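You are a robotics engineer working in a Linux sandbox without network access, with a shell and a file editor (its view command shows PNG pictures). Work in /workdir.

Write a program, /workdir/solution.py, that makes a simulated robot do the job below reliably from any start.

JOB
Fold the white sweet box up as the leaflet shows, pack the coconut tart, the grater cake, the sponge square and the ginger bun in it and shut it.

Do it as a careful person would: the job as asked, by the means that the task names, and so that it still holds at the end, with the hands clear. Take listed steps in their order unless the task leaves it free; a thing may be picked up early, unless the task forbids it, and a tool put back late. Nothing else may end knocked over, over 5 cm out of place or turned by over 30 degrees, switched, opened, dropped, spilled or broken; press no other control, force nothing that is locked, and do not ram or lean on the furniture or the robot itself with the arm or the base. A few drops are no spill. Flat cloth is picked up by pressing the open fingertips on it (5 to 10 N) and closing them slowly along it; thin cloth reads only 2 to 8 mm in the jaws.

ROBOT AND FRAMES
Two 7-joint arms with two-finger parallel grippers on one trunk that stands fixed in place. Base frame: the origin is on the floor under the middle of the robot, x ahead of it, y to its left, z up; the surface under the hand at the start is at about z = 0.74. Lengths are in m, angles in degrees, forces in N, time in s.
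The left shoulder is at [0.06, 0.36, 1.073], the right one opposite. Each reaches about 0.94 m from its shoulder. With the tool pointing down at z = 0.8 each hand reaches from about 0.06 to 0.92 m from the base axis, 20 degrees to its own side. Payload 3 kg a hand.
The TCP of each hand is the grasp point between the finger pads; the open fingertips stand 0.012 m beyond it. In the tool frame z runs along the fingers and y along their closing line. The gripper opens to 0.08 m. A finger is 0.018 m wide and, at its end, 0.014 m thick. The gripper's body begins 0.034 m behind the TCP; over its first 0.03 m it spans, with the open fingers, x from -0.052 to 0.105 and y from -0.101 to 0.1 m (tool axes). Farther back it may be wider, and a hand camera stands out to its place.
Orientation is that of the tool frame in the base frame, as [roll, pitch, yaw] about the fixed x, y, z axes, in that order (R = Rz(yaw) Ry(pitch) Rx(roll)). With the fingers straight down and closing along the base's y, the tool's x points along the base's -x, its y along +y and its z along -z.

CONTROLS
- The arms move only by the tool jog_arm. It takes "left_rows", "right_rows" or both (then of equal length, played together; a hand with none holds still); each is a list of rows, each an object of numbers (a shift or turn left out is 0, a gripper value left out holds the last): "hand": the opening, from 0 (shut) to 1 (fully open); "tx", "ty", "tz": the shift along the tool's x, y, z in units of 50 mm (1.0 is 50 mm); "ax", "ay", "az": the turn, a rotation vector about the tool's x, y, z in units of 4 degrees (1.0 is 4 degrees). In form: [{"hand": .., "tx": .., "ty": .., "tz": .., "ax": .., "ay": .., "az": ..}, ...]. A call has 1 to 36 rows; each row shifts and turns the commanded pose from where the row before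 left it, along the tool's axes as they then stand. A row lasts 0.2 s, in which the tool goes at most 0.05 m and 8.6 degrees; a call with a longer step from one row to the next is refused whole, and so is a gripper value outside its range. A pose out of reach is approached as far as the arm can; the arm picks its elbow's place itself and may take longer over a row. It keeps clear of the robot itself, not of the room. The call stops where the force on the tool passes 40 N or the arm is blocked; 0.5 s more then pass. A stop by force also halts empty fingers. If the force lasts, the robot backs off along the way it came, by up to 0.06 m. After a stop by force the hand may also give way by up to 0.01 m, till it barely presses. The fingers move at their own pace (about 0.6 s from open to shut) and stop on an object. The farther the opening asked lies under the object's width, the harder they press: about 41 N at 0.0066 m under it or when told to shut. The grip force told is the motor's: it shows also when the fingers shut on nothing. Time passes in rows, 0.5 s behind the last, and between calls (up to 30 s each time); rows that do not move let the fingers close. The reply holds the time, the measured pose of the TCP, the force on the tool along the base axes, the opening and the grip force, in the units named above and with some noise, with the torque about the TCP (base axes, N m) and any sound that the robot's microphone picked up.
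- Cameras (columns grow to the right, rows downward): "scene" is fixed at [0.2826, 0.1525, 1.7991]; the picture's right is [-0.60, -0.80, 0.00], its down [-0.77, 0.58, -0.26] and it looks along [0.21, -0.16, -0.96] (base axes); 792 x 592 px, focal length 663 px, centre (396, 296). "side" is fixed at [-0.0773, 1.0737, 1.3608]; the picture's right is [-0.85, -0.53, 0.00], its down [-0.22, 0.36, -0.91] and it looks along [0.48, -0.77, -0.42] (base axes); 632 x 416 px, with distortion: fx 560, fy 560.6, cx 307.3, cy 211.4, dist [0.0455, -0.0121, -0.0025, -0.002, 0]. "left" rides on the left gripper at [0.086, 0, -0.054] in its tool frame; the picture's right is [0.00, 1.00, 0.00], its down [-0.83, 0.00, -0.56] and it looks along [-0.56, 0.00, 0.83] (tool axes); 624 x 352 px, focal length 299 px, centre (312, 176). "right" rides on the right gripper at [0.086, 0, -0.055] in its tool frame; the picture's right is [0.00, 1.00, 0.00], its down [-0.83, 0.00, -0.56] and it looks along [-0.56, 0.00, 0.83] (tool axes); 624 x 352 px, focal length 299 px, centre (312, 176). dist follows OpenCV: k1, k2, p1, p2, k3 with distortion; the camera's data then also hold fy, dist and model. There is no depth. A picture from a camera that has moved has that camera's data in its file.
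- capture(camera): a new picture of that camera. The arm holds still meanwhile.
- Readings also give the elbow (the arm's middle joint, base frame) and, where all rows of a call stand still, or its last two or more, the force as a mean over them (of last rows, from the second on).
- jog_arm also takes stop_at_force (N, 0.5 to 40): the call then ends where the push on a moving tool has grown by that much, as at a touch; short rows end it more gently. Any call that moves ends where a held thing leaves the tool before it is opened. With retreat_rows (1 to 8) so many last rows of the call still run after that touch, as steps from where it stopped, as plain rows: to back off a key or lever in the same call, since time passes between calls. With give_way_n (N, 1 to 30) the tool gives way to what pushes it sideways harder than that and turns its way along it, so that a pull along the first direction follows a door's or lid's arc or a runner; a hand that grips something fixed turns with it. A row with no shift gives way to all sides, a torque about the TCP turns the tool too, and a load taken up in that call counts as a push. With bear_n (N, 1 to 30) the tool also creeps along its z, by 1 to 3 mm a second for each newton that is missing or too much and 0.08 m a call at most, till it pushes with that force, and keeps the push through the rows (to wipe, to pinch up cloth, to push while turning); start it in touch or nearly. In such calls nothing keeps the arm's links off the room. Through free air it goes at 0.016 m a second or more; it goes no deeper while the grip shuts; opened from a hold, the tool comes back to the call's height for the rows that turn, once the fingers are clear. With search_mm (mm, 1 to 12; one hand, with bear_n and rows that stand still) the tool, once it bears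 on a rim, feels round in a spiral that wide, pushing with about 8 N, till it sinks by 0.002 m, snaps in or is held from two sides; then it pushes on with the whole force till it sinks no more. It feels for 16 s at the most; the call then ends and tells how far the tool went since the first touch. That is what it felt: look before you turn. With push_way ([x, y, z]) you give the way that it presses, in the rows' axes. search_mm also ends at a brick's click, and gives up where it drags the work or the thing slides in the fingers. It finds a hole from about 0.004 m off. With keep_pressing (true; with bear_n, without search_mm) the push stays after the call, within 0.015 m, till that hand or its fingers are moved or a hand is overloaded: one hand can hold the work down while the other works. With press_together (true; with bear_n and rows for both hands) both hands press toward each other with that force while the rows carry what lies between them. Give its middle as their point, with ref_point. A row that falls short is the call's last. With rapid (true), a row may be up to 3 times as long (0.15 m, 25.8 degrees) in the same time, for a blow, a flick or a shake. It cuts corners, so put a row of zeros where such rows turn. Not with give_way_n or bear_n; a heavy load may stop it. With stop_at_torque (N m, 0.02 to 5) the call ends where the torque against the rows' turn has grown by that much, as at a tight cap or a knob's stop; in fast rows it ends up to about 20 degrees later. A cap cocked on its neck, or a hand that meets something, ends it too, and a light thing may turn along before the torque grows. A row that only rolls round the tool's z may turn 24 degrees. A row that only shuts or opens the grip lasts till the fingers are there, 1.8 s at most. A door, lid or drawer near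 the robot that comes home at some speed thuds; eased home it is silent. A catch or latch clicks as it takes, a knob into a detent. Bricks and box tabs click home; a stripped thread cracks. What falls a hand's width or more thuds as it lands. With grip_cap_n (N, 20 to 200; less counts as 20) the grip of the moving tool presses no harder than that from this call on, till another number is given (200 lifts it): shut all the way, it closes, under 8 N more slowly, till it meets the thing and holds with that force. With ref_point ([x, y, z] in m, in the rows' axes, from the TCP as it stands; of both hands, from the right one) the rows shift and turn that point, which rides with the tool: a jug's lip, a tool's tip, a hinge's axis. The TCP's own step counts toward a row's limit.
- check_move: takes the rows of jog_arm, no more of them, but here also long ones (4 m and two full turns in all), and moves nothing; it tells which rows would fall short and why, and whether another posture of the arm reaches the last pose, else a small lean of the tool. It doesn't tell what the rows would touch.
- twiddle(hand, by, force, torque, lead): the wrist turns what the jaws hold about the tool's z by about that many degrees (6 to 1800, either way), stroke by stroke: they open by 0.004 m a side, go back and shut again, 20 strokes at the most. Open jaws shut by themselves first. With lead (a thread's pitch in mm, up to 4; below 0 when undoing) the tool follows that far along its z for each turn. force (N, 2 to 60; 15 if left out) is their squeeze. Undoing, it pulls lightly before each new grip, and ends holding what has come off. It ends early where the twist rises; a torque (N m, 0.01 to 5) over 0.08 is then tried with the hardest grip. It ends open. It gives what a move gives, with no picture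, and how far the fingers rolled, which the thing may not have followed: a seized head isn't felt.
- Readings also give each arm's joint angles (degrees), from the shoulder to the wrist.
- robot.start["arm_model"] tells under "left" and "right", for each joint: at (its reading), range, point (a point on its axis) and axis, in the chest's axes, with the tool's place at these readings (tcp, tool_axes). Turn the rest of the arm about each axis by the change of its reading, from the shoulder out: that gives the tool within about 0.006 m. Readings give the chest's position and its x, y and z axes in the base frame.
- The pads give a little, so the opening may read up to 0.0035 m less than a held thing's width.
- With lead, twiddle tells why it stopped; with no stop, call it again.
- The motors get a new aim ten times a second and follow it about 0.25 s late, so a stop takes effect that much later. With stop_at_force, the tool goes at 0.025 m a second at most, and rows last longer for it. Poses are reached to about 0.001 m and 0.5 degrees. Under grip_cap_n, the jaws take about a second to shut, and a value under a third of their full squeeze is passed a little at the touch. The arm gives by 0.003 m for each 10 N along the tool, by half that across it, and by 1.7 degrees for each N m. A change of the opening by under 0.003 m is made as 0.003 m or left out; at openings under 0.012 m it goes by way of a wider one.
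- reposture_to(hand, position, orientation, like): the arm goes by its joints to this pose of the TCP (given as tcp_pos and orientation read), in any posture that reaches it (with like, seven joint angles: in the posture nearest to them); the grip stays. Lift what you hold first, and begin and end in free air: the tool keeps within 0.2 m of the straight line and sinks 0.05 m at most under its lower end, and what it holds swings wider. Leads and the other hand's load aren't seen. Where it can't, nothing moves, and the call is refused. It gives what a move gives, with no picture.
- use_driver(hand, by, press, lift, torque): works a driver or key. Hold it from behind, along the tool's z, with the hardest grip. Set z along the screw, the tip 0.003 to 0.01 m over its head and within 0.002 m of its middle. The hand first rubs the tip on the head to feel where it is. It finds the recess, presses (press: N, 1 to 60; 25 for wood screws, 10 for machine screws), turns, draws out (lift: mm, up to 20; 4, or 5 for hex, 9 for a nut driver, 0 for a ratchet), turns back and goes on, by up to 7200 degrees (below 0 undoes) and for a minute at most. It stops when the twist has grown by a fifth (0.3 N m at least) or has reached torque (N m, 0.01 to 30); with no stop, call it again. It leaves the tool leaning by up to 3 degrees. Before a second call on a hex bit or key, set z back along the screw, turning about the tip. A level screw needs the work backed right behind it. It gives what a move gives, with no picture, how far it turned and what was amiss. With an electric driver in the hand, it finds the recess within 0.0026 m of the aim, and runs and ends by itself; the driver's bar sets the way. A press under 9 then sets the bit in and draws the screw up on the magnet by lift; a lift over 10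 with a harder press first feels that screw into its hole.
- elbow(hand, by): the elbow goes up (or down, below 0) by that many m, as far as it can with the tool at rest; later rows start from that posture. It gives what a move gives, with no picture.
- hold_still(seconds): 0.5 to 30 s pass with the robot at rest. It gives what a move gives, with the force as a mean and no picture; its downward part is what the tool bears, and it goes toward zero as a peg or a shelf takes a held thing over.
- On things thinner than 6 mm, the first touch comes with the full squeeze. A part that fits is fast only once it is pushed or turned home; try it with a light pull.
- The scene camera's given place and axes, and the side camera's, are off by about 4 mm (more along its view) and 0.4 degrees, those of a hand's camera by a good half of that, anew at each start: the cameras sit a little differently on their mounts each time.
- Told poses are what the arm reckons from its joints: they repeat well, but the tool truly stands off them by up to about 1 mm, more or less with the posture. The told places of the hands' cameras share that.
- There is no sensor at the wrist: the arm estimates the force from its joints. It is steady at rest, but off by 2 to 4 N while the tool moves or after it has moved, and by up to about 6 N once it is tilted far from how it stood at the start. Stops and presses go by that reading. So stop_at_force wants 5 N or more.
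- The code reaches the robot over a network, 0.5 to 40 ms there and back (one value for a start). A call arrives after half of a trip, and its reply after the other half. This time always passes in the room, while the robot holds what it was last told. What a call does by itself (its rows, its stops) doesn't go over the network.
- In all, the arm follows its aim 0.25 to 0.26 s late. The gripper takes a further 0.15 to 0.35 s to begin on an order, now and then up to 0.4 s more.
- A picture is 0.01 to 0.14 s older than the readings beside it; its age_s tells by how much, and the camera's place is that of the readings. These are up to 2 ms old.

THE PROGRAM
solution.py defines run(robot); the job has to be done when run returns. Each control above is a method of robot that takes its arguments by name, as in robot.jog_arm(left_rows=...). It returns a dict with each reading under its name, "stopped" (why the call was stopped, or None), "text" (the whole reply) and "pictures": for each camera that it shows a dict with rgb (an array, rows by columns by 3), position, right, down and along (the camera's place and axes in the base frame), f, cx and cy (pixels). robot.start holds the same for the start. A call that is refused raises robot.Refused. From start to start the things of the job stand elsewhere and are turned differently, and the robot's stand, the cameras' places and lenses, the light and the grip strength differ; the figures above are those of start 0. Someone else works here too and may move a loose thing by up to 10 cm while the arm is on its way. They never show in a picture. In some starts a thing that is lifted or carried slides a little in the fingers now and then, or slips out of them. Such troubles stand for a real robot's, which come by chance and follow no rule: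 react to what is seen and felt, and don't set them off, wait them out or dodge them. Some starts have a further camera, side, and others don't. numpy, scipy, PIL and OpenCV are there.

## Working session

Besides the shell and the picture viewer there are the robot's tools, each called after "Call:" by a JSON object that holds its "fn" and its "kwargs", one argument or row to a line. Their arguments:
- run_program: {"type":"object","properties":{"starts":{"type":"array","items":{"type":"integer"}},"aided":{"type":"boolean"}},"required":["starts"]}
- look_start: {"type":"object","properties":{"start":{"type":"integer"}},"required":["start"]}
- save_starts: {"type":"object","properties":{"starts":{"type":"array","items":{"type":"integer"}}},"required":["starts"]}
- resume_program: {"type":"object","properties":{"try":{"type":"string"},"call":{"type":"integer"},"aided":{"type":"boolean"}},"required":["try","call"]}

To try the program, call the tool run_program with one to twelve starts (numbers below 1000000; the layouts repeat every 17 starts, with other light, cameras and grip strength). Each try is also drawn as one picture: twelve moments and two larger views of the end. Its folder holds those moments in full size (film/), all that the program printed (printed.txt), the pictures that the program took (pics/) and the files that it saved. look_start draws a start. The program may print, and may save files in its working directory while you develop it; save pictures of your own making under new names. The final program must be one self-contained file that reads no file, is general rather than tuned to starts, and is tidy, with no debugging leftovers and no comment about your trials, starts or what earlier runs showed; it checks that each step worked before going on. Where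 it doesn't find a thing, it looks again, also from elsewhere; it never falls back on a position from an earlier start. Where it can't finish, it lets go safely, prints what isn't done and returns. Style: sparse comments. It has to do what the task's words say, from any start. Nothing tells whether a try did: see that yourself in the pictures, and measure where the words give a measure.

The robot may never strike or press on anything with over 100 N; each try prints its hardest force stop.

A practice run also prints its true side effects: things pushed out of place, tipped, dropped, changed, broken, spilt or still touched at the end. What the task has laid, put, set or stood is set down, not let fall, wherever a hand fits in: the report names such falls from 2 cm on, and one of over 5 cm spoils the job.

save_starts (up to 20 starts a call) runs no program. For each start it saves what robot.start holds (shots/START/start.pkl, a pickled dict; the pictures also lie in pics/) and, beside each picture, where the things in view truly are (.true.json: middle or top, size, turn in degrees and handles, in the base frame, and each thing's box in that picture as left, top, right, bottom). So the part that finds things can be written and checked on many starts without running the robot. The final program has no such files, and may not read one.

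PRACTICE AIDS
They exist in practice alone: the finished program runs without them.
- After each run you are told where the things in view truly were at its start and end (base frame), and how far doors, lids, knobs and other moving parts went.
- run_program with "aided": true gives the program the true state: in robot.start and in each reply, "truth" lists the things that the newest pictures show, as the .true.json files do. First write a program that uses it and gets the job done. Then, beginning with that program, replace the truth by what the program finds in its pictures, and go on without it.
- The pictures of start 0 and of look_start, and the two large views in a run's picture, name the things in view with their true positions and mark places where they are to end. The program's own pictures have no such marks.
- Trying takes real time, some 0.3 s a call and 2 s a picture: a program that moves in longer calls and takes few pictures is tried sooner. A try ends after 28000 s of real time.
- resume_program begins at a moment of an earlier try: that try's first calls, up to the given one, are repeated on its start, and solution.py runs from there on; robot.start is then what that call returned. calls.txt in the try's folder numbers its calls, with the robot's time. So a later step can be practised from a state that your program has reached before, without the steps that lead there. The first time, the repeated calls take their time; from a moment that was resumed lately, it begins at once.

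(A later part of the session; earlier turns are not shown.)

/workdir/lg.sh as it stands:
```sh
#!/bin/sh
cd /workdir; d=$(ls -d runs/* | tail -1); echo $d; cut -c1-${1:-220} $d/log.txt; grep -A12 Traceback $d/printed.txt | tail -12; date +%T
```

Call:
{"fn": "resume_program", "kwargs": {
  "try": "062_start3",
  "call": 208,
  "aided": true
}}

```text
start 3: the program ran to its end; ended at 380 s after 9 calls; force stops 0; side effects: sweet box front is still touched; sweet box inner is still touched; picture: runs/064_start3/film.png
truly, at the start (base frame, m): white sweet box middle [0.5, 0.208, 0.741], turned -7.0 degrees; coconut tart middle [0.635, -0.133, 0.762], turned 162.0 degrees; white sweet box inside top [0.501, 0.21, 0.743], turned -7.0 degrees; grater cake middle [0.609, -0.211, 0.762], turned 166.0 degrees; sponge square middle [0.583, -0.288, 0.762], turned 157.0 degrees; ginger bun middle [0.557, -0.366, 0.762], turned 162.0 degrees; cooling board middle [0.596, -0.249, 0.746], turned 162.0 degrees; white sweet box right side middle [0.606, 0.195, 0.741], turned to 0.0 degrees (shut 90.0, open 0.0); white sweet box right back ear middle [0.62, 0.304, 0.741], turned to 0.0 degrees (shut 90.0, open 0.0); white sweet box right front ear middle [0.592, 0.083, 0.741], turned to -0.0 degrees (shut 90.0, open 0.0); leaflet middle [0.872, 0.054, 0.873], turned -83.0 degrees; white sweet box back wall middle [0.514, 0.318, 0.741], turned to -0.0 degrees (shut 90.0, open 0.0); white sweet box front wall middle [0.486, 0.098, 0.741], turned to -0.0 degrees (shut 90.0, open 0.0); white sweet box wall top middle [0.483, 0.07, 0.741], turned to -0.0 degrees (shut 90.0, open 0.0); white sweet box right lid wing middle [0.623, 0.415, 0.741], turned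 to 0.0 degrees (shut 90.0, open 0.0); white sweet box inner wall middle [0.48, 0.043, 0.741], turned to 0.0 degrees (shut 90.0, open 0.0)
truly, at the end (base frame, m): white sweet box middle [0.497, 0.21, 0.742], turned -6.0 degrees; coconut tart middle [0.635, -0.133, 0.762], turned 162.0 degrees; white sweet box inside top [0.497, 0.212, 0.743], turned -6.0 degrees; grater cake middle [0.609, -0.211, 0.762], turned 166.0 degrees; sponge square middle [0.583, -0.288, 0.762], turned 157.0 degrees; ginger bun middle [0.557, -0.366, 0.762], turned 162.0 degrees; white sweet box wall top middle [0.489, 0.127, 0.791], turned to 81.2 degrees (shut 90.0, open 0.0); white sweet box inner wall middle [0.489, 0.13, 0.767], turned to 99.2 degrees (shut 90.0, open 0.0); white sweet box front wall middle [0.489, 0.124, 0.766], turned to 89.6 degrees (shut 90.0, open 0.0); white sweet box right front ear middle [0.541, 0.122, 0.767], turned to 89.6 degrees (shut 90.0, open 0.0); white sweet box right lid wing middle [0.592, 0.421, 0.765], turned to 100.4 degrees (shut 90.0, open 0.0); white sweet box right side middle [0.579, 0.202, 0.766], turned to 88.9 degrees (shut 90.0, open 0.0); white sweet box left side middle [0.415, 0.218, 0.766], turned to 88.9 degrees (shut 90.0, open 0.0); white sweet box lid middle [0.518, 0.426, 0.746], turned to 3.6 degrees (shut 90.0, open 0.0); white sweet box lid flap middle [0.528, 0.527, 0.752], turned to 1.3 degrees (shut 90.0, open 0.0); white sweet box right back ear middle [0.56, 0.291, 0.767], turned to 82.2 degrees (shut 90.0, open 0.0)
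truly, parts that move: white sweet box right side turns from 90 (shut) to 0 (open) degrees: 0 at the start, 0 to 88.9 on the way, 88.9 at the end; white sweet box right back ear turns from 90 (shut) to 0 (open) degrees: 0 at the start, 0 to 82.2 on the way, 82.2 at the end; white sweet box right front ear turns from 90 (shut) to 0 (open) degrees: -0 at the start, -0 to 90 on the way, 89.6 at the end; white sweet box back wall turns from 90 (shut) to 0 (open) degrees: -0 at the start, -0.8 to 1.3 on the way, -0.8 at the end; white sweet box front wall turns from 90 (shut) to 0 (open) degrees: -0 at the start, -0 to 90.5 on the way, 89.6 at the end; white sweet box wall top turns from 90 (shut) to 0 (open) degrees: -0 at the start, -0 to 81.3 on the way, 81.2 at the end; white sweet box right lid wing turns from 90 (shut) to 0 (open) degrees: 0 at the start, 0 to 172 on the way, 100.4 at the end; white sweet box inner wall turns from 90 (shut) to 0 (open) degrees: 0 at the start, 0 to 99.2 on the way, 99.2 at the end
```

```bash
cd /workdir && ./lg.sh 400 | sed -E 's/([LR][BFS]|WT|IW|FW)\??=[0-9]* //g'
```

```text
runs/064_start3
0 start l[ 54.1 234.4  39.4] e[0. 0. 0.] F[3.7 2.5 0.2] w2.0/44 RW=121 LID=-4 FL=2 box[ 0.1 -1.   3. ] -6 t1
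    pivot [ 76.1 216.5   5. ]
1 pressed l[ 54.1 233.8  36.9] e[-0.  -0.6  2.5] F[0.8 1.8 5.3] w2.0/44 RW=122 FL=2 box[ 0.1 -1.   2. ] -6 t0
    pivot [ 76.1 216.5   2. ]
2 w8 l[ 51.1 233.3  33.1] e[ 0.  -1.3  1.8] F[3.1 2.2 4.8] w8.6/2 RW=124 box[ 0.1 -1.   2. ] -6 t0
    pivot [ 76.1 216.5   1. ]
3 132 l[ 47.8 232.9  30. ] e[ 0.  -1.6  2. ] F[2.9 3.2 4.7] w8.6/2 RW=134 box[ 0.1 -1.   2. ] -6 t0
    pivot [ 76.1 216.5   1. ]
4 142 l[ 44.5 233.2  27.5] e[-0.3 -1.4  2.3] F[3.2 3.9 5. ] w8.6/3 RW=143 box[ 0.1 -1.   2. ] -6 t0
    pivot [ 75.  217.4   1. ]
5 150 l[ 41.  233.5  24.3] e[ 0.2 -1.1  1.4] F[3.4 2.1 4.8] w15.8/1 RW=153 box[ 0.1 -1.   2. ] -5 t0
    pivot [ 74.  217.3   1. ]
7 flat l[ 39.9 234.   18.3] e[ 0.8 -0.6  2.1] F[3.5 1.5 6.3] w15.8/1 RW=172 box[-0.9 -1.1  2. ] -5 t0
    pivot [ 72.9 218.1   1. ]
9 rel l[ 47.8 234.9 125.3] e[-0.4  0.4 -0.5] F[ 1.2  1.2 -1.2] w15.5/0 RW=100 LID=4 box[ 0.1 -1.   2. ] -6 t0
    pivot [ 75.  217.4   6. ]
08:37:38
```

```bash
cd /workdir && cat dev/core.py
```

```text
"""Fold the sweet box, pack the four sweets and shut it.

Lengths are in mm, angles in degrees. Poses are (point, axes) pairs in the work frame: its origin is
on the table under the middle of the box's base, u runs across the blank, v toward the lid.
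"""
import cv2
import numpy as np
from scipy.spatial.transform import Rotation

HANDS = ('left', 'right')
OTHER = {'left': 'right', 'right': 'left'}


class Trouble(Exception):
    """A step did not go as planned."""


def V(*a):
    return np.array(a, float)


def sind(a):
    return np.sin(np.radians(a))


def cosd(a):
    return np.cos(np.radians(a))


def Rx(a):
    return Rotation.from_euler('x', a, degrees=True).as_matrix()


def Ry(a):
    return Rotation.from_euler('y', a, degrees=True).as_matrix()


def Rz(a):
    return Rotation.from_euler('z', a, degrees=True).as_matrix()


def tool(yaw, lean=0.0, roll=0.0):
    """Fingers down, closing along yaw + 90; the hand leans toward yaw, then rolls about the fingers."""
    return Rz(yaw) @ Ry(lean) @ np.diag([-1.0, 1.0, -1.0]) @ Rz(roll)


def at(point, offset, R):
    """The pose that puts the tool's point `offset` on `point`."""
    return V(*point) - R @ V(*offset), R


def moved(pose, du=0.0, dv=0.0, dz=0.0):
    return pose[0] + V(du, dv, dz), pose[1]


def between(a, b, n):
    turn = Rotation.from_matrix(a[1].T @ b[1]).as_rotvec()
    return [(a[0] + (b[0] - a[0]) * t, a[1] @ Rotation.from_rotvec(turn * t).as_matrix())
            for t in np.arange(1, n + 1) / n]


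def pieces(a, b, step, turn):
    angle = np.degrees(Rotation.from_matrix(a[1].T @ b[1]).magnitude())
    return max(1, int(np.ceil(max(np.linalg.norm(b[0] - a[0]) / step, angle / turn) - 1e-6)))


# ---------------------------------------------------------------- arm model (the left arm mirrors the right)

LINKS = [(0, 0, 0), (0, 0, -90), (0, 316, 90), (82.5, 0, 90), (-82.5, 384, -90), (0, 0, 90), (88, 0, 90)]
SIGN = V(1, 1, 1, -1, 1, -1, 1)
ZERO = V(0, 0, 0, 0, 0, 180, 45)
LOW = V(-164, -99, -164, 6, -164, -33, -209)
HIGH = V(164, 99, 164, 174, 164, 179, 119)
SHOULDER = V(60, -360, 1073)
MIRROR = {'left': V(1, -1, 1), 'right': V(1, 1, 1)}
FLANGE = np.block([[Rz(135) @ np.diag([1, 1, 1]), V(0, 0, 207)[:, None]], [V(0, 0, 0, 1)]])
PARK = V(-35, -5, 0, 125, 0, 55, -35)
CAPSULES = [(1, (0, 0, -70), (0, 0, 70), 62), (1, (0, 0, 0), (0, -190, 0), 60), (2, (0, 0, -120), (0, 0, -70), 58),
            (2, (0, 0, -70), (82, 55, 0), 56), (3, (0, 0, -58), (0, 0, 58), 56), (3, (0, 0, 55), (-82, 75, 0), 56),
            (4, (0, 0, -300), (0, 0, -220), 57), (4, (0, 15, -215), (0, 55, -150), 50),
            (4, (0, 70, -150), (0, 90, -20), 34), (4, (0, 45, 0), (0, 82, 0), 50), (5, (0, 0, -10), (0, 0, 15), 50),
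            (5, (20, 0, 10), (88, 0, 5), 48), (5, (88, -25, 0), (88, 45, 0), 47), (6, (0, 0, 50), (0, 0, 75), 46),
            (6, (30, 30, 82), (58, 58, 82), 27), (7, (0, -75, -95), (0, 75, -95), 32),
            (7, (0, -78, -58), (0, 78, -58), 26), (7, (88, 0, -55), (30, 0, -88), 20),
            (7, (-38, 0, -58), (-38, 0, -75), 22), (7, (0, -40, -3), (0, 40, -3), 15)]
BALLS = np.array([(link, *(V(*a) + (V(*b) - a) * t), 1, r) for link, a, b, r in CAPSULES
                  for t in np.linspace(0, 1, int(np.linalg.norm(V(*b) - a) / (0.8 * r)) + 2)])
BALL_LINK, BALL_R = BALLS[:, 0].astype(int), BALLS[:, 5]


def frames(q):
    t = np.radians(q * SIGN + ZERO)
    T = np.eye(4)
    T[:3, 3] = SHOULDER
    out = []
    for i, (a, d, twist) in enumerate(LINKS):
        c, s, ca, sa = np.cos(t[..., i]), np.sin(t[..., i]), cosd(twist), sind(twist)
        o = 0 * c
        A = np.stack([c, -s, o, o + a, s * ca, c * ca, o - sa, o - d * sa,
                      s * sa, c * sa, o + ca, o + d * ca, o, o, o, o + 1], -1)
        T = T @ A.reshape(*c.shape, 4, 4)
        out.append(T)
    return np.stack(out + [T @ FLANGE], -3)


def mirrored(hand, pose):
    m = MIRROR[hand]
    return pose[0] * m, pose[1] * np.outer(m, m)


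def tool_pose(hand, q):
    T = frames(q)[7]
    return mirrored(hand, (T[:3, 3], T[:3, :3]))


def follow(hand, q, pose, rounds):
    """Least joint change from each posture in q to the pose, and how far each ends from it."""
    p, R = mirrored(hand, pose)
    for _ in range(rounds):
        F = frames(q)
        axes, tcp = F[:, :7, :3, 2] * SIGN[:, None], F[:, 7:, :3, 3]
        miss = np.hstack([(p - tcp[:, 0]) / 200,
                          Rotation.from_matrix(R @ F[:, 7, :3, :3].transpose(0, 2, 1)).as_rotvec()])
        J = np.concatenate([np.cross(axes, tcp - F[:, :7, :3, 3]) / 200, axes], 2)
        dq = (J @ np.linalg.solve(J.transpose(0, 2, 1) @ J + 1e-4 * np.eye(6), miss[..., None]))[..., 0]
        dq *= np.minimum(1, 0.4 / (np.abs(dq).max(1, keepdims=True) + 1e-9))
        q = np.clip(q + np.degrees(dq), LOW, HIGH)
    return q, 200 * np.linalg.norm(miss, axis=1)


def balls(hand, q):
    F = frames(np.asarray(q, float))[..., BALL_LINK, :3, :]
    return np.einsum('...ij,...j->...i', F, BALLS[:, 1:5]) * MIRROR[hand]


def arm_gap(A, B):
    """Least distance between two arms, each given by its balls."""
    d = (A * A).sum(-1)[..., :, None] + (B * B).sum(-1)[..., None, :] - 2 * A @ np.swapaxes(B, -1, -2)
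    return (np.sqrt(np.maximum(d, 0)) - BALL_R[:, None] - BALL_R).min((-1, -2))


def solid_gap(P, solids):
    """Least distance from an arm to blocks (centre, axes, half sizes) and to the robot's columns."""
    outer = BALL_LINK >= 4
    foot = np.stack([P[..., 0] - SHOULDER[0], np.abs(P[..., 1]) + SHOULDER[1],
                     np.maximum(P[..., 2] - SHOULDER[2], 0)], -1)
    gap = (np.linalg.norm(foot, axis=-1) - BALL_R - 85)[..., outer].min(-1)
    for centre, axes, half in solids:
        d = np.abs((P - centre) @ axes) - half
        d = np.linalg.norm(np.maximum(d, 0), axis=-1) + np.minimum(d.max(-1), 0)
        gap = np.minimum(gap, (d - BALL_R).min(-1))
    return gap


class Plan:
    """One way for a hand to go through a list of poses; room is the least margin on the way."""

    def __init__(self, hand, key, poses, path, body, room, cost):
        self.hand, self.key, self.poses, self.path, self.body = hand, key, poses, path, body
        self.room, self.cost = room, cost


class Arms:
    """Moves the two arms in the work frame."""

    def __init__(self, robot):
        self.robot, self.last = robot, robot.start
        self.table = 740.0
        self.origin, self.axes = V(0, 0, self.table), np.eye(3)
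        self.fixtures, self.clutter = [], []
        self.aim = {h: self.measured(h) for h in HANDS}

    def measured(self, hand):
        axes = Rotation.from_euler('xyz', self.last[hand + '_orientation'], degrees=True).as_matrix()
        return 1000 * V(*self.last[hand + '_tcp_pos']), axes

    def joints(self, hand):
        return V(*self.last[hand + '_joint angles'])

    def width(self, hand):
        return 1000 * self.last[hand + '_width']

    def force(self, hand):
        return self.axes.T @ V(*self.last[hand + '_ft_force'])

    def world(self, pose):
        return self.origin + self.axes @ pose[0], self.axes @ pose[1]

    def local(self, pose):
        return self.axes.T @ (pose[0] - self.origin), self.axes.T @ pose[1]

    def pose(self, hand):
        return self.local(self.aim[hand])

    def lag(self, hand):
        """How far the tool is pushed off its aim."""
        return self.axes.T @ (self.measured(hand)[0] - self.aim[hand][0])

    def call(self, name, **arguments):
        try:
            reply = getattr(self.robot, name)(**arguments)
        except self.robot.Refused as refusal:
            raise Trouble(f'{name} was refused: {refusal}') from None
        if 'left_tcp_pos' in reply:
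            self.last = reply
        return reply

    def wait(self, seconds):
        self.call('hold_still', seconds=seconds)

    def move(self, ways, step=40, turn=7, widths=None, **options):
        """Take each hand through its list of poses, in straight pieces."""
        ways = {h: [self.world(p) for p in way] for h, way in ways.items()}
        rows = {h: [] for h in ways}
        for i in range(max(map(len, ways.values()))):
            goal = {h: way[min(i, len(way) - 1)] for h, way in ways.items()}
            n = max(pieces(self.aim[h], goal[h], step, turn) for h in ways)
            for h in ways:
                for p, R in between(self.aim[h], goal[h], n):
                    p0, R0 = self.aim[h]
                    row = np.r_[R0.T @ (p - p0) / 50, Rotation.from_matrix(R0.T @ R).as_rotvec(degrees=True) / 4]
                    rows[h].append(dict(zip(('tx', 'ty', 'tz', 'ax', 'ay', 'az'), map(float, row))))
                    self.aim[h] = p, R
        for h, width in (widths or {}).items():
            for row in rows[h]:
                row['hand'] = float(width) / 80
        for i in range(0, len(next(iter(rows.values()))), 36):
            try:
                reply = self.call('jog_arm', **{h + '_rows': r[i:i + 36] for h, r in rows.items()}, **options)
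                fault = reply['stopped'] or ('out of reach' in reply['text'] and 'a pose was out of reach')
            except Trouble as trouble:
                fault = str(trouble)
            if fault:
                self.aim.update({h: self.measured(h) for h in ways})
                if 'stop_at_force' in options:
                    return fault
                raise Trouble(fault)
        return None

    def go(self, hand, *poses, width=None, **options):
        return self.move({hand: poses}, widths=None if width is None else {hand: width}, **options)

    def shift(self, hand, du=0.0, dv=0.0, dz=0.0, **options):
        return self.go(hand, moved(self.pose(hand), du, dv, dz), **options)

    def grip(self, hand, width, **options):
        return self.go(hand, self.pose(hand), width=width, **options)

    def plans(self, hand, variants):
        """All workable postures for each variant, a list of poses under some key; earlier ones are preferred."""
        found = []
        for rank, (key, poses) in enumerate(variants.items()):
            way = [self.world(p) for p in poses]
            x, y, _ = way[0][0] * MIRROR[hand] - SHOULDER
            seeds = [(np.degrees(np.arctan2(y, x)) - 0.7 * swivel, 35, swivel, 100, 0, 50, roll)
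                     for swivel in (-75, -50, -25, 0, 25, 50, 75) for roll in (-160, -45, 70)]
            q, miss = follow(hand, np.vstack([seeds, self.joints(hand)]), way[0], 22)
            q = q[miss < 1]
            q = q[np.unique(np.round(q / 8), axis=0, return_index=True)[1]]
            if not len(q):
                continue
            path, worst = [q], np.zeros(len(q))
            for a, b in zip(way, way[1:]):
                for pose in between(a, b, pieces(a, b, 70, 20)):
                    q, miss = follow(hand, q, pose, 4)
                    path.append(q)
                    worst = np.maximum(worst, miss)
            path = np.stack(path, 1)
            body = balls(hand, path)
            slack = np.minimum(np.minimum(path - LOW, HIGH - path).min(-1), path[..., 3] - 28)
            low = (body[..., 2] - BALL_R)[..., BALL_LINK < 7].min(-1) - self.table - 50
            room = np.minimum.reduce([4 * (slack - 2), low, 2 * solid_gap(body, self.fixtures)]).min(1)
            change = np.abs(path[:, 0] - self.joints(hand)) @ V(1, 1, 1, 1, 1, 1, 0.4)
            cost = 2 * rank + 0.03 * change + 0.04 * np.abs(path[:, 0, [2, 4]]).sum(1)
            found += [Plan(hand, key, poses, *f) for f, w in zip(zip(path, body, room, cost), worst) if w < 1]
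        return found

    @staticmethod
    def merit(room, cost):
        return min(room, 40) - cost

    def choose(self, variants, hands=HANDS, busy=False):
        """The best plan for a job of one hand; with busy, the other hand has to stay where it is."""
        best, top = None, -np.inf
        for hand in hands:
            other = OTHER[hand]
            there = balls(other, self.joints(other) if busy else PARK)
            for plan in self.plans(hand, variants):
                plan.room = min(plan.room, arm_gap(plan.body, there).min() - 10)
                if plan.room > 0 and self.merit(plan.room, plan.cost) > top:
                    best, top = plan, self.merit(plan.room, plan.cost)
        if best is None:
            raise Trouble('no posture reaches the work')
        return best

    def choose_pair(self, holder, holds, variants):
        """The best plans for one hand that holds the work and the other that works on it."""
        works = [p for p in self.plans(OTHER[holder], variants) if p.room > 0]
        best, top = None, -np.inf
        for hold in sorted(self.plans(holder, holds), key=lambda p: -self.merit(p.room, p.cost)):
            for work in works:
                room, cost = min(hold.room, work.room), hold.cost + work.cost
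                if room > 0 and self.merit(room, cost) > top:
                    room = min(room, arm_gap(work.body, hold.body[-1]).min() - 10)
                    if room > 0 and self.merit(room, cost) > top:
                        best, top = (hold, work), self.merit(room, cost)
                        hold.shared = work.shared = room
        if best is None:
            raise Trouble('no two postures reach the work together')
        return best

    def route(self, hand, goal):
        """Postures to pass on the way to goal, and the least clearance."""
        start, other = self.joints(hand), balls(OTHER[hand], self.joints(OTHER[hand]))
        t = np.linspace(0, 1, 13)[:, None]

        def offset(q, dy, dz):
            p, R = tool_pose(hand, q)
            return follow(hand, q[None], (p + V(0, -dy, dz) * MIRROR[hand], R), 8)[0][0]

        def clearance(way):
            P = balls(hand, np.vstack([a + (b - a) * t for a, b in zip(way, way[1:])]))
            gaps = arm_gap(P, other) - 10, solid_gap(P, self.fixtures + self.clutter)
            return min(g.min() + max(0, 25 - min(g[0], g[-1])) for g in gaps)

        ways = [[], [offset((start + goal) / 2, 0, 100)], [offset(start, 0, 120), offset(goal, 0, 120)],
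                [offset(start, 150, 30), offset(goal, 150, 30)], [PARK],
                [offset(start, 0, 150), PARK, offset(goal, 0, 150)], [offset(start, 150, 80), PARK, offset(goal, 150, 80)]]
        rated = [(way + [goal], clearance([start] + way + [goal])) for way in ways]
        return max(rated, key=lambda r: min(r[1], 20) - len(r[0]))

    def travel(self, hand, goal, pose=None):
        """Go through free air to a posture, and to the pose that goes with it."""
        way, clearance = self.route(hand, goal)
        if clearance < 0:
            raise Trouble('no clear way for the arm')
        for q in way:
            start = self.joints(hand)
            n = int(np.abs((q - start) * V(1, 1, 1, 1, 1, 1, 0.3)).max() // 70) + 1
            for k in range(1, n + 1):
                like = start + (q - start) * k / n
                p, R = self.world(pose) if pose and q is goal and k == n else tool_pose(hand, like)
                try:
                    reply = self.call('reposture_to', hand=hand, position=(p / 1000).tolist(), like=like.tolist(),
                                      orientation=Rotation.from_matrix(R).as_euler('xyz', degrees=True).tolist())
                finally:
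                    self.aim[hand] = self.measured(hand)
                if reply['stopped']:
                    raise Trouble(reply['stopped'])
                self.aim[hand] = p, R

    def park(self, hand):
        if np.abs(self.joints(hand) - PARK).max() > 5:
            self.travel(hand, PARK)

    def start(self, plan, busy=False):
        """Bring the hand to the plan's first pose, with the other hand out of its way unless that is busy."""
        other = OTHER[plan.hand]
        if not busy and (arm_gap(plan.body, balls(other, self.joints(other))).min() < 60
                         or self.route(plan.hand, plan.path[0])[1] < 20):
            self.park(other)
        self.travel(plan.hand, plan.path[0], plan.poses[0])
        return plan.hand
```

```bash
cd /workdir && cat dev/box.py dev/steps.py dev/dbg.py
```

```text
# ---------------------------------------------------------------- the blank

def both(half):
    """An outline that is the same on either side of the v axis."""
    return half + [(-u, v) for u, v in half[::-1]]


WING = [(77, 142), (92, 147), (105, 157), (114, 171), (118, 188), (118, 277), (108, 291), (77, 291)]
# name: (parent, a point of its crease, the way it runs from there, outline on the flat blank)
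PANELS = {'base': (None, None, None, both([(81.5, -86.5), (81.5, 86.5)])),
          'front': ('base', (0, -86.5), -90, both([(82, -135.5), (82, -86.5)])),
          'top': ('front', (0, -135.5), -90, both([(78, -141.5), (78, -135.5)])),
          'inner': ('top', (0, -141.5), -90, both([(75, -188), (78, -141.5)])),
          'back': ('base', (0, 86.5), 90, both([(81, 86.5), (81, 135.5)])),
          'lid': ('back', (0, 135.5), 90, both([(77, 135.5), (77, 298)])),
          'flap': ('lid', (0, 298), 90, both([(72, 298), (60, 338)]))}
SIDES = {1: 'far', -1: 'near'}
ENDS = {1: 'back', -1: 'front'}
for s, name in SIDES.items():
    for part, (parent, (u, v), way, outline) in {
            'side': ('base', (81.5, 0), 90 - 90 * s, [(81.5, -83), (130, -83), (130, 84), (81.5, 84)]),
            'back ear': (name + ' side', (0, 84), 90, [(84, 84), (128, 84), (128, 120), (118, 140), (84, 140)]),
            'front ear': (name + ' side', (0, -83), -90, [(84, -142), (118, -142), (128, -122), (128, -83), (84, -83)]),
            'wing': ('lid', (77, 0), 90 - 90 * s, WING)}.items():
        PANELS[f'{name} {part}'] = parent, (s * u, v), way, [(s * u, v) for u, v in outline][::s]


def folded(name, angles):
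    """Shift and turn that take a panel from its place on the flat blank to its place at these crease angles."""
    parent, point, way, _ = PANELS[name]
    if parent is None:
        return np.zeros(3), np.eye(3)
    p, R = folded(parent, angles)
    turn = Rotation.from_rotvec(V(sind(way), -cosd(way), 0) * angles.get(name, 0), degrees=True).as_matrix()
    point = V(*point, 1.5)
    return p + R @ (point - turn @ point), R @ turn


def riding(name, angles, pose):
    """Where a pose that is given on the flat blank ends up when it rides on a panel."""
    p, R = folded(name, angles)
    return p + R @ pose[0], R @ pose[1]


def astride(u, v, way, roll):
    """On the flat blank: the jaws on the card's faces with their tips at (u, v), reaching in from `way`."""
    return at((u, v, 1.5), (0, 0, 12), tool(way, 90, roll))


# ---------------------------------------------------------------- folding

def foot(u, v, z, R, width=0):
    """The pose with the lowest corner of the fingertips at height z and their middle over (u, v)."""
    drop = 9 * abs(R[2, 0]) + (width / 2 + 14) * abs(R[2, 1])
    return at((u, v, z + drop), (0, 0, 12), R)


def holds(places, yaws, leans, width=0, z=3):
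    """Ways to press the card down with the fingertips."""
    return {(u, v, yaw, lean, roll): [moved(foot(u, v, z, tool(yaw, lean, roll), width), dz=dz) for dz in (75, 0)]
            for u, v in places for yaw in yaws for lean, roll in leans}


class Crease:
    """A crease on the table at (u, v), whose panel lies toward yaw when flat; roll turns the hand round."""

    def __init__(self, u, v, yaw, length, roll=0):
        self.point, self.axes, self.length, self.roll = V(u, v, 1.5), Rz(yaw), length, roll

    def pose(self, out, up, lean, across=0.0, depth=12.0):
        """The jaws close across the crease; (out, up) is where the point (across, depth) of the tool goes."""
        lean = Ry(lean)
        p = V(out, 0, up) - lean @ V(across, 0, -depth)
        return self.point + self.axes @ p, self.axes @ lean @ tool(-90, 0, self.roll)

    def pad(self, a, squeeze, below=0.0):
        """The outer pad of the open jaws on the panel's edge, reaching `below` under it."""
        return self.pose(self.length * cosd(a) + 1.5 * sind(a) - squeeze, self.length * sind(a) - 1.5 - below, 3, 30)

    def bite(self, a, lean, depth):
        """The panel's edge between the jaws."""
        slant = abs(90 - lean - a)
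        r = self.length - (depth + 3 * sind(slant)) / cosd(slant) / 2
        return self.pose(r * cosd(a), r * sind(a), lean, 0, 12 - depth / 2)

    def pinch(self, a, depth):
        return moved(self.bite(a, 90 - a, depth), dz=2)

    def tip(self, a, push):
        """The shut fingertips on the panel's edge."""
        return self.pose(self.length * cosd(a), self.length * sind(a) + 1.5 * abs(cosd(a)) - push, 0)


def span(a, b, step):
    return np.linspace(a, b, int(np.ceil(abs(b - a) / step)) + 1)[1:]


class Folder(Arms):
    def press(self, plan, depth=8, width=0, busy=False):
        hand = self.start(plan, busy)
        self.go(hand, moved(plan.poses[-1], dz=5), width=width)
        self.go(hand, moved(plan.poses[-1], dz=-depth), step=3)
        self.st('hold', hand)

    def unpress(self, hand, height=75):
        self.shift(hand, dz=16, step=5)
        self.shift(hand, dz=height - 8)

    def stroke(self, hand, crease, top):
        """Press the pad against the flat panel's edge and take it up; True if the edge stayed on the pad."""
        self.go(hand, moved(crease.pad(0, -5), dz=4), width=60)
        self.go(hand, crease.pad(0, -5, 1), crease.pad(0, 7, 1), step=3)
        self.go(hand, *[crease.pad(a, np.interp(a, (25, 45), (7, 5)), 1) for a in span(0, top, 4)], step=5)
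        self.wait(1.5)
        self.st(f'stroke{top}', hand)
        held = self.last[hand + '_grip_force'] > 1.5
        self.go(hand, crease.pad(top, 1, 1), crease.pad(top * 0.7, -1, 1), crease.pad(top * 0.4, -7, 1), step=6)
        self.st('rel')
        return held

    @staticmethod
    def first_bite(crease, a):
        lean = min(22, a)
        return lean, min(11, (crease.length * sind(a) - 1.5 - 14 * sind(lean)) / cosd(lean))

    def flip(self, hand, crease, a):
        """Shut the jaws on a slightly raised panel and lift, so that it turns up between them."""
        lean, depth = self.first_bite(crease, a)
        self.go(hand, moved(crease.bite(a, lean, depth), dz=5), width=34)
        self.go(hand, crease.bite(a, lean, depth), step=3)
        self.grip(hand, 0)
        self.st('shut', hand)
        self.go(hand, *[moved(crease.bite(b, lean, depth), dz=1) for b in span(a, 90 - lean, 10)], step=6)
        self.st('flip', hand)
        return 90 - lean, depth

    def swing(self, hand, crease, depth, a, b):
        self.go(hand, *[crease.pinch(c, depth) for c in span(a, b, 5)], step=8, turn=5)
        self.st(f'swing{b}', hand)

    def overfold(self, hand, crease, a, top=148):
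        self.go(hand, crease.tip(a, -3), width=0)
        self.go(hand, crease.tip(a, 3), step=3)
        self.st('on', hand)
        self.go(hand, *[crease.tip(b, 3) for b in span(a, 100, 5)], step=4)
        self.st('100', hand)
        self.go(hand, *[crease.tip(b, 3) for b in span(100, top, 6)], step=5)
        self.wait(4)
        self.st('top', hand)
        self.go(hand, *[crease.tip(b, 2) for b in span(top, 90, 7)], crease.tip(90, -12), step=6)
        self.go(hand, crease.tip(90, -60))
        self.st('rel', hand)


def side(s, v, roll):
    return Crease(81.5 * s, v, 90 - 90 * s, 48.5, roll)


def ear_way(s, e, yaw, top=140):
    """The shut fingers' way round the crease of the ear at side s and end e."""
    R = tool(yaw)
    way = []
    for a in (-25, *span(-25, top, 15)):
        along, out = V(-s * sind(a), e * cosd(a), 0), V(s * cosd(a), e * sind(a), 0)
        reach = 9 * abs(out @ R[:, 0]) + 15 * abs(out @ R[:, 1])
        way.append((V(83 * s, 83.5 * e, 24) + 36 * along + (1.5 + reach) * out, R))
    return way


def side_way(s, v, yaw, top=155):
    """The shut fingers' way that pushes side s over."""
    R = tool(yaw)
    reach = 9 * abs(R[0, 0]) + 14 * abs(R[0, 1])
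    way = [(V(s * (81.5 + 39 * cosd(a) + 1.5 * sind(a) + reach), v, 13.5 + 39 * sind(a) - 1.5 * cosd(a)), R)
           for a in span(80, top, 10)]
    return [moved(way[0], 28 * s, 0, -5)] + way

np.set_printoptions(suppress=True, precision=1, linewidth=200)
LOG=open('log.txt','w')
def log(*a): print(*a,file=LOG,flush=True)
SHORT={'right side':'RS','left side':'LS','right back ear':'RB','left back ear':'LB','right front ear':'RF','left front ear':'LF','front wall':'FW','wall top':'WT','inner wall':'IW','back wall':'BW','lid':'LID','lid flap':'FL','right lid wing':'RW','left lid wing':'LW'}
class Debug:
    truth={}; seen=set(); n=0; verbose=False
    def note(s,rep):
        if rep.get('truth'):
            s.seen=set()
            for t in rep['truth']: s.truth[t['name']]=t; s.seen.add(t['name'])
    def call(s,name,**kw):
        try: rep=super().call(name,**kw)
        except Trouble as t: log(s.n,'REFUSED',t); raise
        s.n+=1; s.note(rep)
        extra=[l for l in rep['text'].split('\n') if l.strip() and not l.startswith(('t:','left_','right_','chest','stopped','left joints','right joints','picture','stops so far'))]
        if name=='capture': extra=[]
        if extra or rep['stopped']: log(s.n,name,'TEXT',extra,'STOP',rep['stopped'])
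        if name=='reposture_to':
            d=np.abs(s.joints(kw['hand'])-kw['like']).max()
            if d>3 or s.verbose: log(s.n,'repost',kw['hand'],rep['t'],s.joints(kw['hand']),V(*kw['like']))
        return rep
    def ang(s,k): return s.truth['white sweet box '+{v:k for k,v in SHORT.items()}[k]]['now']
    def true_frame(s):
        B=s.truth['white sweet box']; x,y=np.array(B['centre'][:2])*1000; yaw=B['yaw']; ys=[]
        for a,b_,off in (('left side','right side',0),('front wall','back wall',-90)):
            a,b_='white sweet box '+a,'white sweet box '+b_
            if a in s.seen and b_ in s.seen:
                d=np.array(s.truth[b_]['pivot'])-s.truth[a]['pivot']; ys.append(np.degrees(np.arctan2(d[1],d[0]))+off)
        return x,y,np.mean([yaw]+[q for q in ys if abs(q-yaw)<1])
    def frame(s,f=None):
        x,y,yaw=f or s.true_frame(); s.origin=V(x,y,740); s.axes=Rz(yaw)
    def st(s,tag,*hs):
        B=s.truth.get('white sweet box')
        bx='' if B is None else f"box{s.axes.T@(np.array(B['centre'])*1000-s.origin)} {B['yaw']:.0f} t{B['tilt']}"
        log(s.n,tag,*[f"{h[0]}{s.local(s.measured(h))[0]} e{s.lag(h)} F{s.force(h)} w{s.width(h):.1f}/{s.last[h+'_grip_force']:.0f}" for h in hs],' '.join(f"{SHORT[k[16:]]}{'' if k in s.seen else '?'}={t['now']:.0f}" for k,t in s.truth.items() if 'now' in t and abs(t['now'])>1.4),bx)
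    def cap(s,c): return s.call('capture',camera=c)['pictures'][c]
    def start(s,plan,busy=False):
        log(s.n,'plan',plan.hand,plan.key,'room %.0f/%.0f'%(plan.room,getattr(plan,'shared',99)),plan.path[0].round())
        return super().start(plan,busy)
class Bot(Debug,Folder): pass
def run(robot):
    b=Bot(robot); b.note(robot.start)
    try: main(b)
    except Trouble as t:
        log('TROUBLE',t); b.st('halt','left','right')
```

```bash
cd /workdir && cat dev/t38.py dev/t39.py; cat mk.sh lg.sh
```

```text
def setup(b):
    b.frame(); b.fixtures=[(V(872,54,873)+Rz(7)@V(-11,0,-9),Rz(7)@Ry(26.8),V(20,210,150))]
    b.clutter=[(b.origin,b.axes,V(130,340,60))]
def about(pose,point,R): return V(*point)+R@(pose[0]-V(*point)),R@pose[1]
def tipped(pose,t): return about(pose,(0,-88,0),Rx(t))
def flatten(b,h,c,depth,a=122,top=170):
    r=c.length-depth
    def spot(t,lean,push,w=16): return c.pose(r*cosd(t)+1.5*sind(t),r*sind(t)-1.5*cosd(t)-push,lean,w/2)
    b.go(h,spot(a,90-a,1),width=16,step=3)
    b.go(h,spot(a+3,0,3),*[spot(t,0,4) for t in span(a+3,top,6)],step=5); b.wait(4); b.st('flat',h)
    b.go(h,*[spot(t,0,0) for t in span(top,135,12)],step=6); b.shift(h,dz=90,step=15); b.st('rel',h)
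def flap(r,bw,out=0): return riding('flap',{'back':bw},astride(0,327+out,90,r+90))
def behind(total,r,push=0):
    lean=np.interp(total,(20,50,90,180),(76,60,35,15)); R=tool(90,lean)
    p,P=riding('lid',{'back':min(total,90),'lid':max(0,total-90)},(V(0,135.5+r,push),np.eye(3)))
    return at(p,(9*np.sign(P[:,2]@R[:,0]),0,12),R)
def main(b):
    setup(b); h='left'
    hs={(l,r):[moved(g,dz=60),g,tipped(g,20),g] for l in (0,20) for r in (0,180) for g in [about(Crease(0,-83.5,-90,50,r).pose(0,26,0),(0,-83.5,40),Ry(-l))]}
    ws={r:[tipped(flap(r,0,50),20),flap(r,26),flap(r,90),flap(r,20)] for r in (0,180)}
    hold,work=b.choose_pair('right',hs,ws); r=work.key; g=hold.poses[1]
    b.park('left'); b.start(hold); b.grip('right',34); b.go('right',g); b.grip('right',0)
    def tip(t): b.go('right',tipped(moved(g,dz=1 if t else -1),t),turn=4)
    tip(20)
    b.start(work,True); b.grip('left',50); b.go('left',tipped(flap(r,0,30),20),tipped(flap(r,0),20)); b.grip('left',0)
    ts=span(20,0,4)
    b.move({'right':[tipped(moved(g,dz=1),t) for t in ts],'left':[tipped(flap(r,1.5*(20-t),1),t) for t in ts]},turn=4); tip(0)
    b.go('left',*[flap(r,t,np.interp(t,(30,60),(1,6))) for t in span(30,91,5)]); b.st('up',*HANDS); b.cap('side'); b.st('up')
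    b.go('left',*[flap(r,t,np.interp(t,(30,60),(1,6))) for t in span(91,30,5)]); b.st('back')
    b.move({'right':[tipped(moved(g,dz=1),t) for t in span(0,20,4)],'left':[tipped(flap(r,1.5*(20-t),1),t) for t in span(0,20,4)]},turn=4); b.st('straight'); b.grip(h,80); b.go(h,tipped(flap(r,0,50),20)); b.st('let go'); tip(0); b.st('down')
    for u,v,yaw,L in ((77,235,0,41),(-77,235,180,41),(0,298,90,40)):
        W=lambda r: Crease(u,v,yaw,L,r)
        work=b.choose({r:[moved(tipped(c.bite(0,25,11),8),dz=130),tipped(c.bite(0,25,11),8),c.pinch(65,11),c.pinch(122,11),c.pose(-30,5,0)] for r in (0,180) for c in [W(r)]},(h,),True)
        b.start(work,True); c=W(work.key); b.grip(h,40); tip(8)
        p=tipped(c.bite(0,25,11),8); o=c.axes[:,0]*3
        b.go(h,moved(p,o[0],o[1],80),moved(p,*o),p,step=15); b.st('astride',h)
        b.grip(h,0); b.st('shut',h)
        b.move({'right':[g],h:[c.pinch(65,11)]},step=6,turn=2); b.st('down',*HANDS)
        b.swing(h,c,11,65,122); flatten(b,h,c,11)
    b.cap('side')
    work=b.choose({0:[moved(behind(24,140),dv=60,dz=-10),behind(24,140),behind(55,140),behind(92,140)]},(h,),True)
    b.start(work,True); b.grip(h,0); tip(18); b.go(h,moved(behind(24,140),dz=-10)); b.st('under',h); tip(0); b.st('on',h)
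    b.go(h,*[behind(t,140) for t in span(24,104,6)]); b.wait(3); b.st('raised',*HANDS); b.cap('side')
    b.go(h,*[behind(t,140) for t in span(104,36,8)]); b.st('rest'); b.grip('right',34); b.shift('right',dz=70); b.cap('side'); b.st('rest')
def setup(b):
    b.frame(); b.fixtures=[(V(872,54,873)+Rz(7)@V(-11,0,-9),Rz(7)@Ry(26.8),V(20,210,150))]
    b.clutter=[(b.origin,b.axes,V(130,340,60))]
def main(b):
    b.frame((497,211,-6.2)); h='left'
    def st(t):
        b.st(t,h); log('    pivot',b.local((1000*V(*b.truth['white sweet box right lid wing']['pivot']),np.eye(3)))[0])
    st('start')
    p,R=b.pose(h); tip=p+R@V(0,0,12); hinge=tip-30*V(cosd(122),0,sind(122))
    c=Crease(hinge[0],hinge[1],0,41,0); r=30; a=122
    def spot(t,lean,push,w): return c.pose(r*cosd(t)+1.5*sind(t),r*sind(t)-1.5*cosd(t)-push,lean,w/2)
    b.shift(h,dz=-5,step=3); st('pressed')
    b.go(h,spot(a+2,90-a,4,8),width=8,step=3); st('w8')
    b.go(h,spot(132,-31,5,8),step=3); st('132')
    b.go(h,spot(142,-26,5,8),step=3); st('142')
    b.go(h,spot(150,-12,5,16),width=16,step=3); st('150')
    b.go(h,*[spot(t,0,4,16) for t in span(150,170,6)],step=5); b.wait(4); st('flat')
    b.go(h,*[spot(t,0,0,16) for t in span(170,135,12)],step=6); b.shift(h,dz=90,step=15); st('rel')
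#!/bin/sh
cd /workdir; cat dev/core.py dev/box.py dev/steps.py dev/dbg.py dev/$1.py > solution.py
#!/bin/sh
cd /workdir; d=$(ls -d runs/* | tail -1); echo $d; cut -c1-${1:-220} $d/log.txt; grep -A12 Traceback $d/printed.txt | tail -12; date +%T
```

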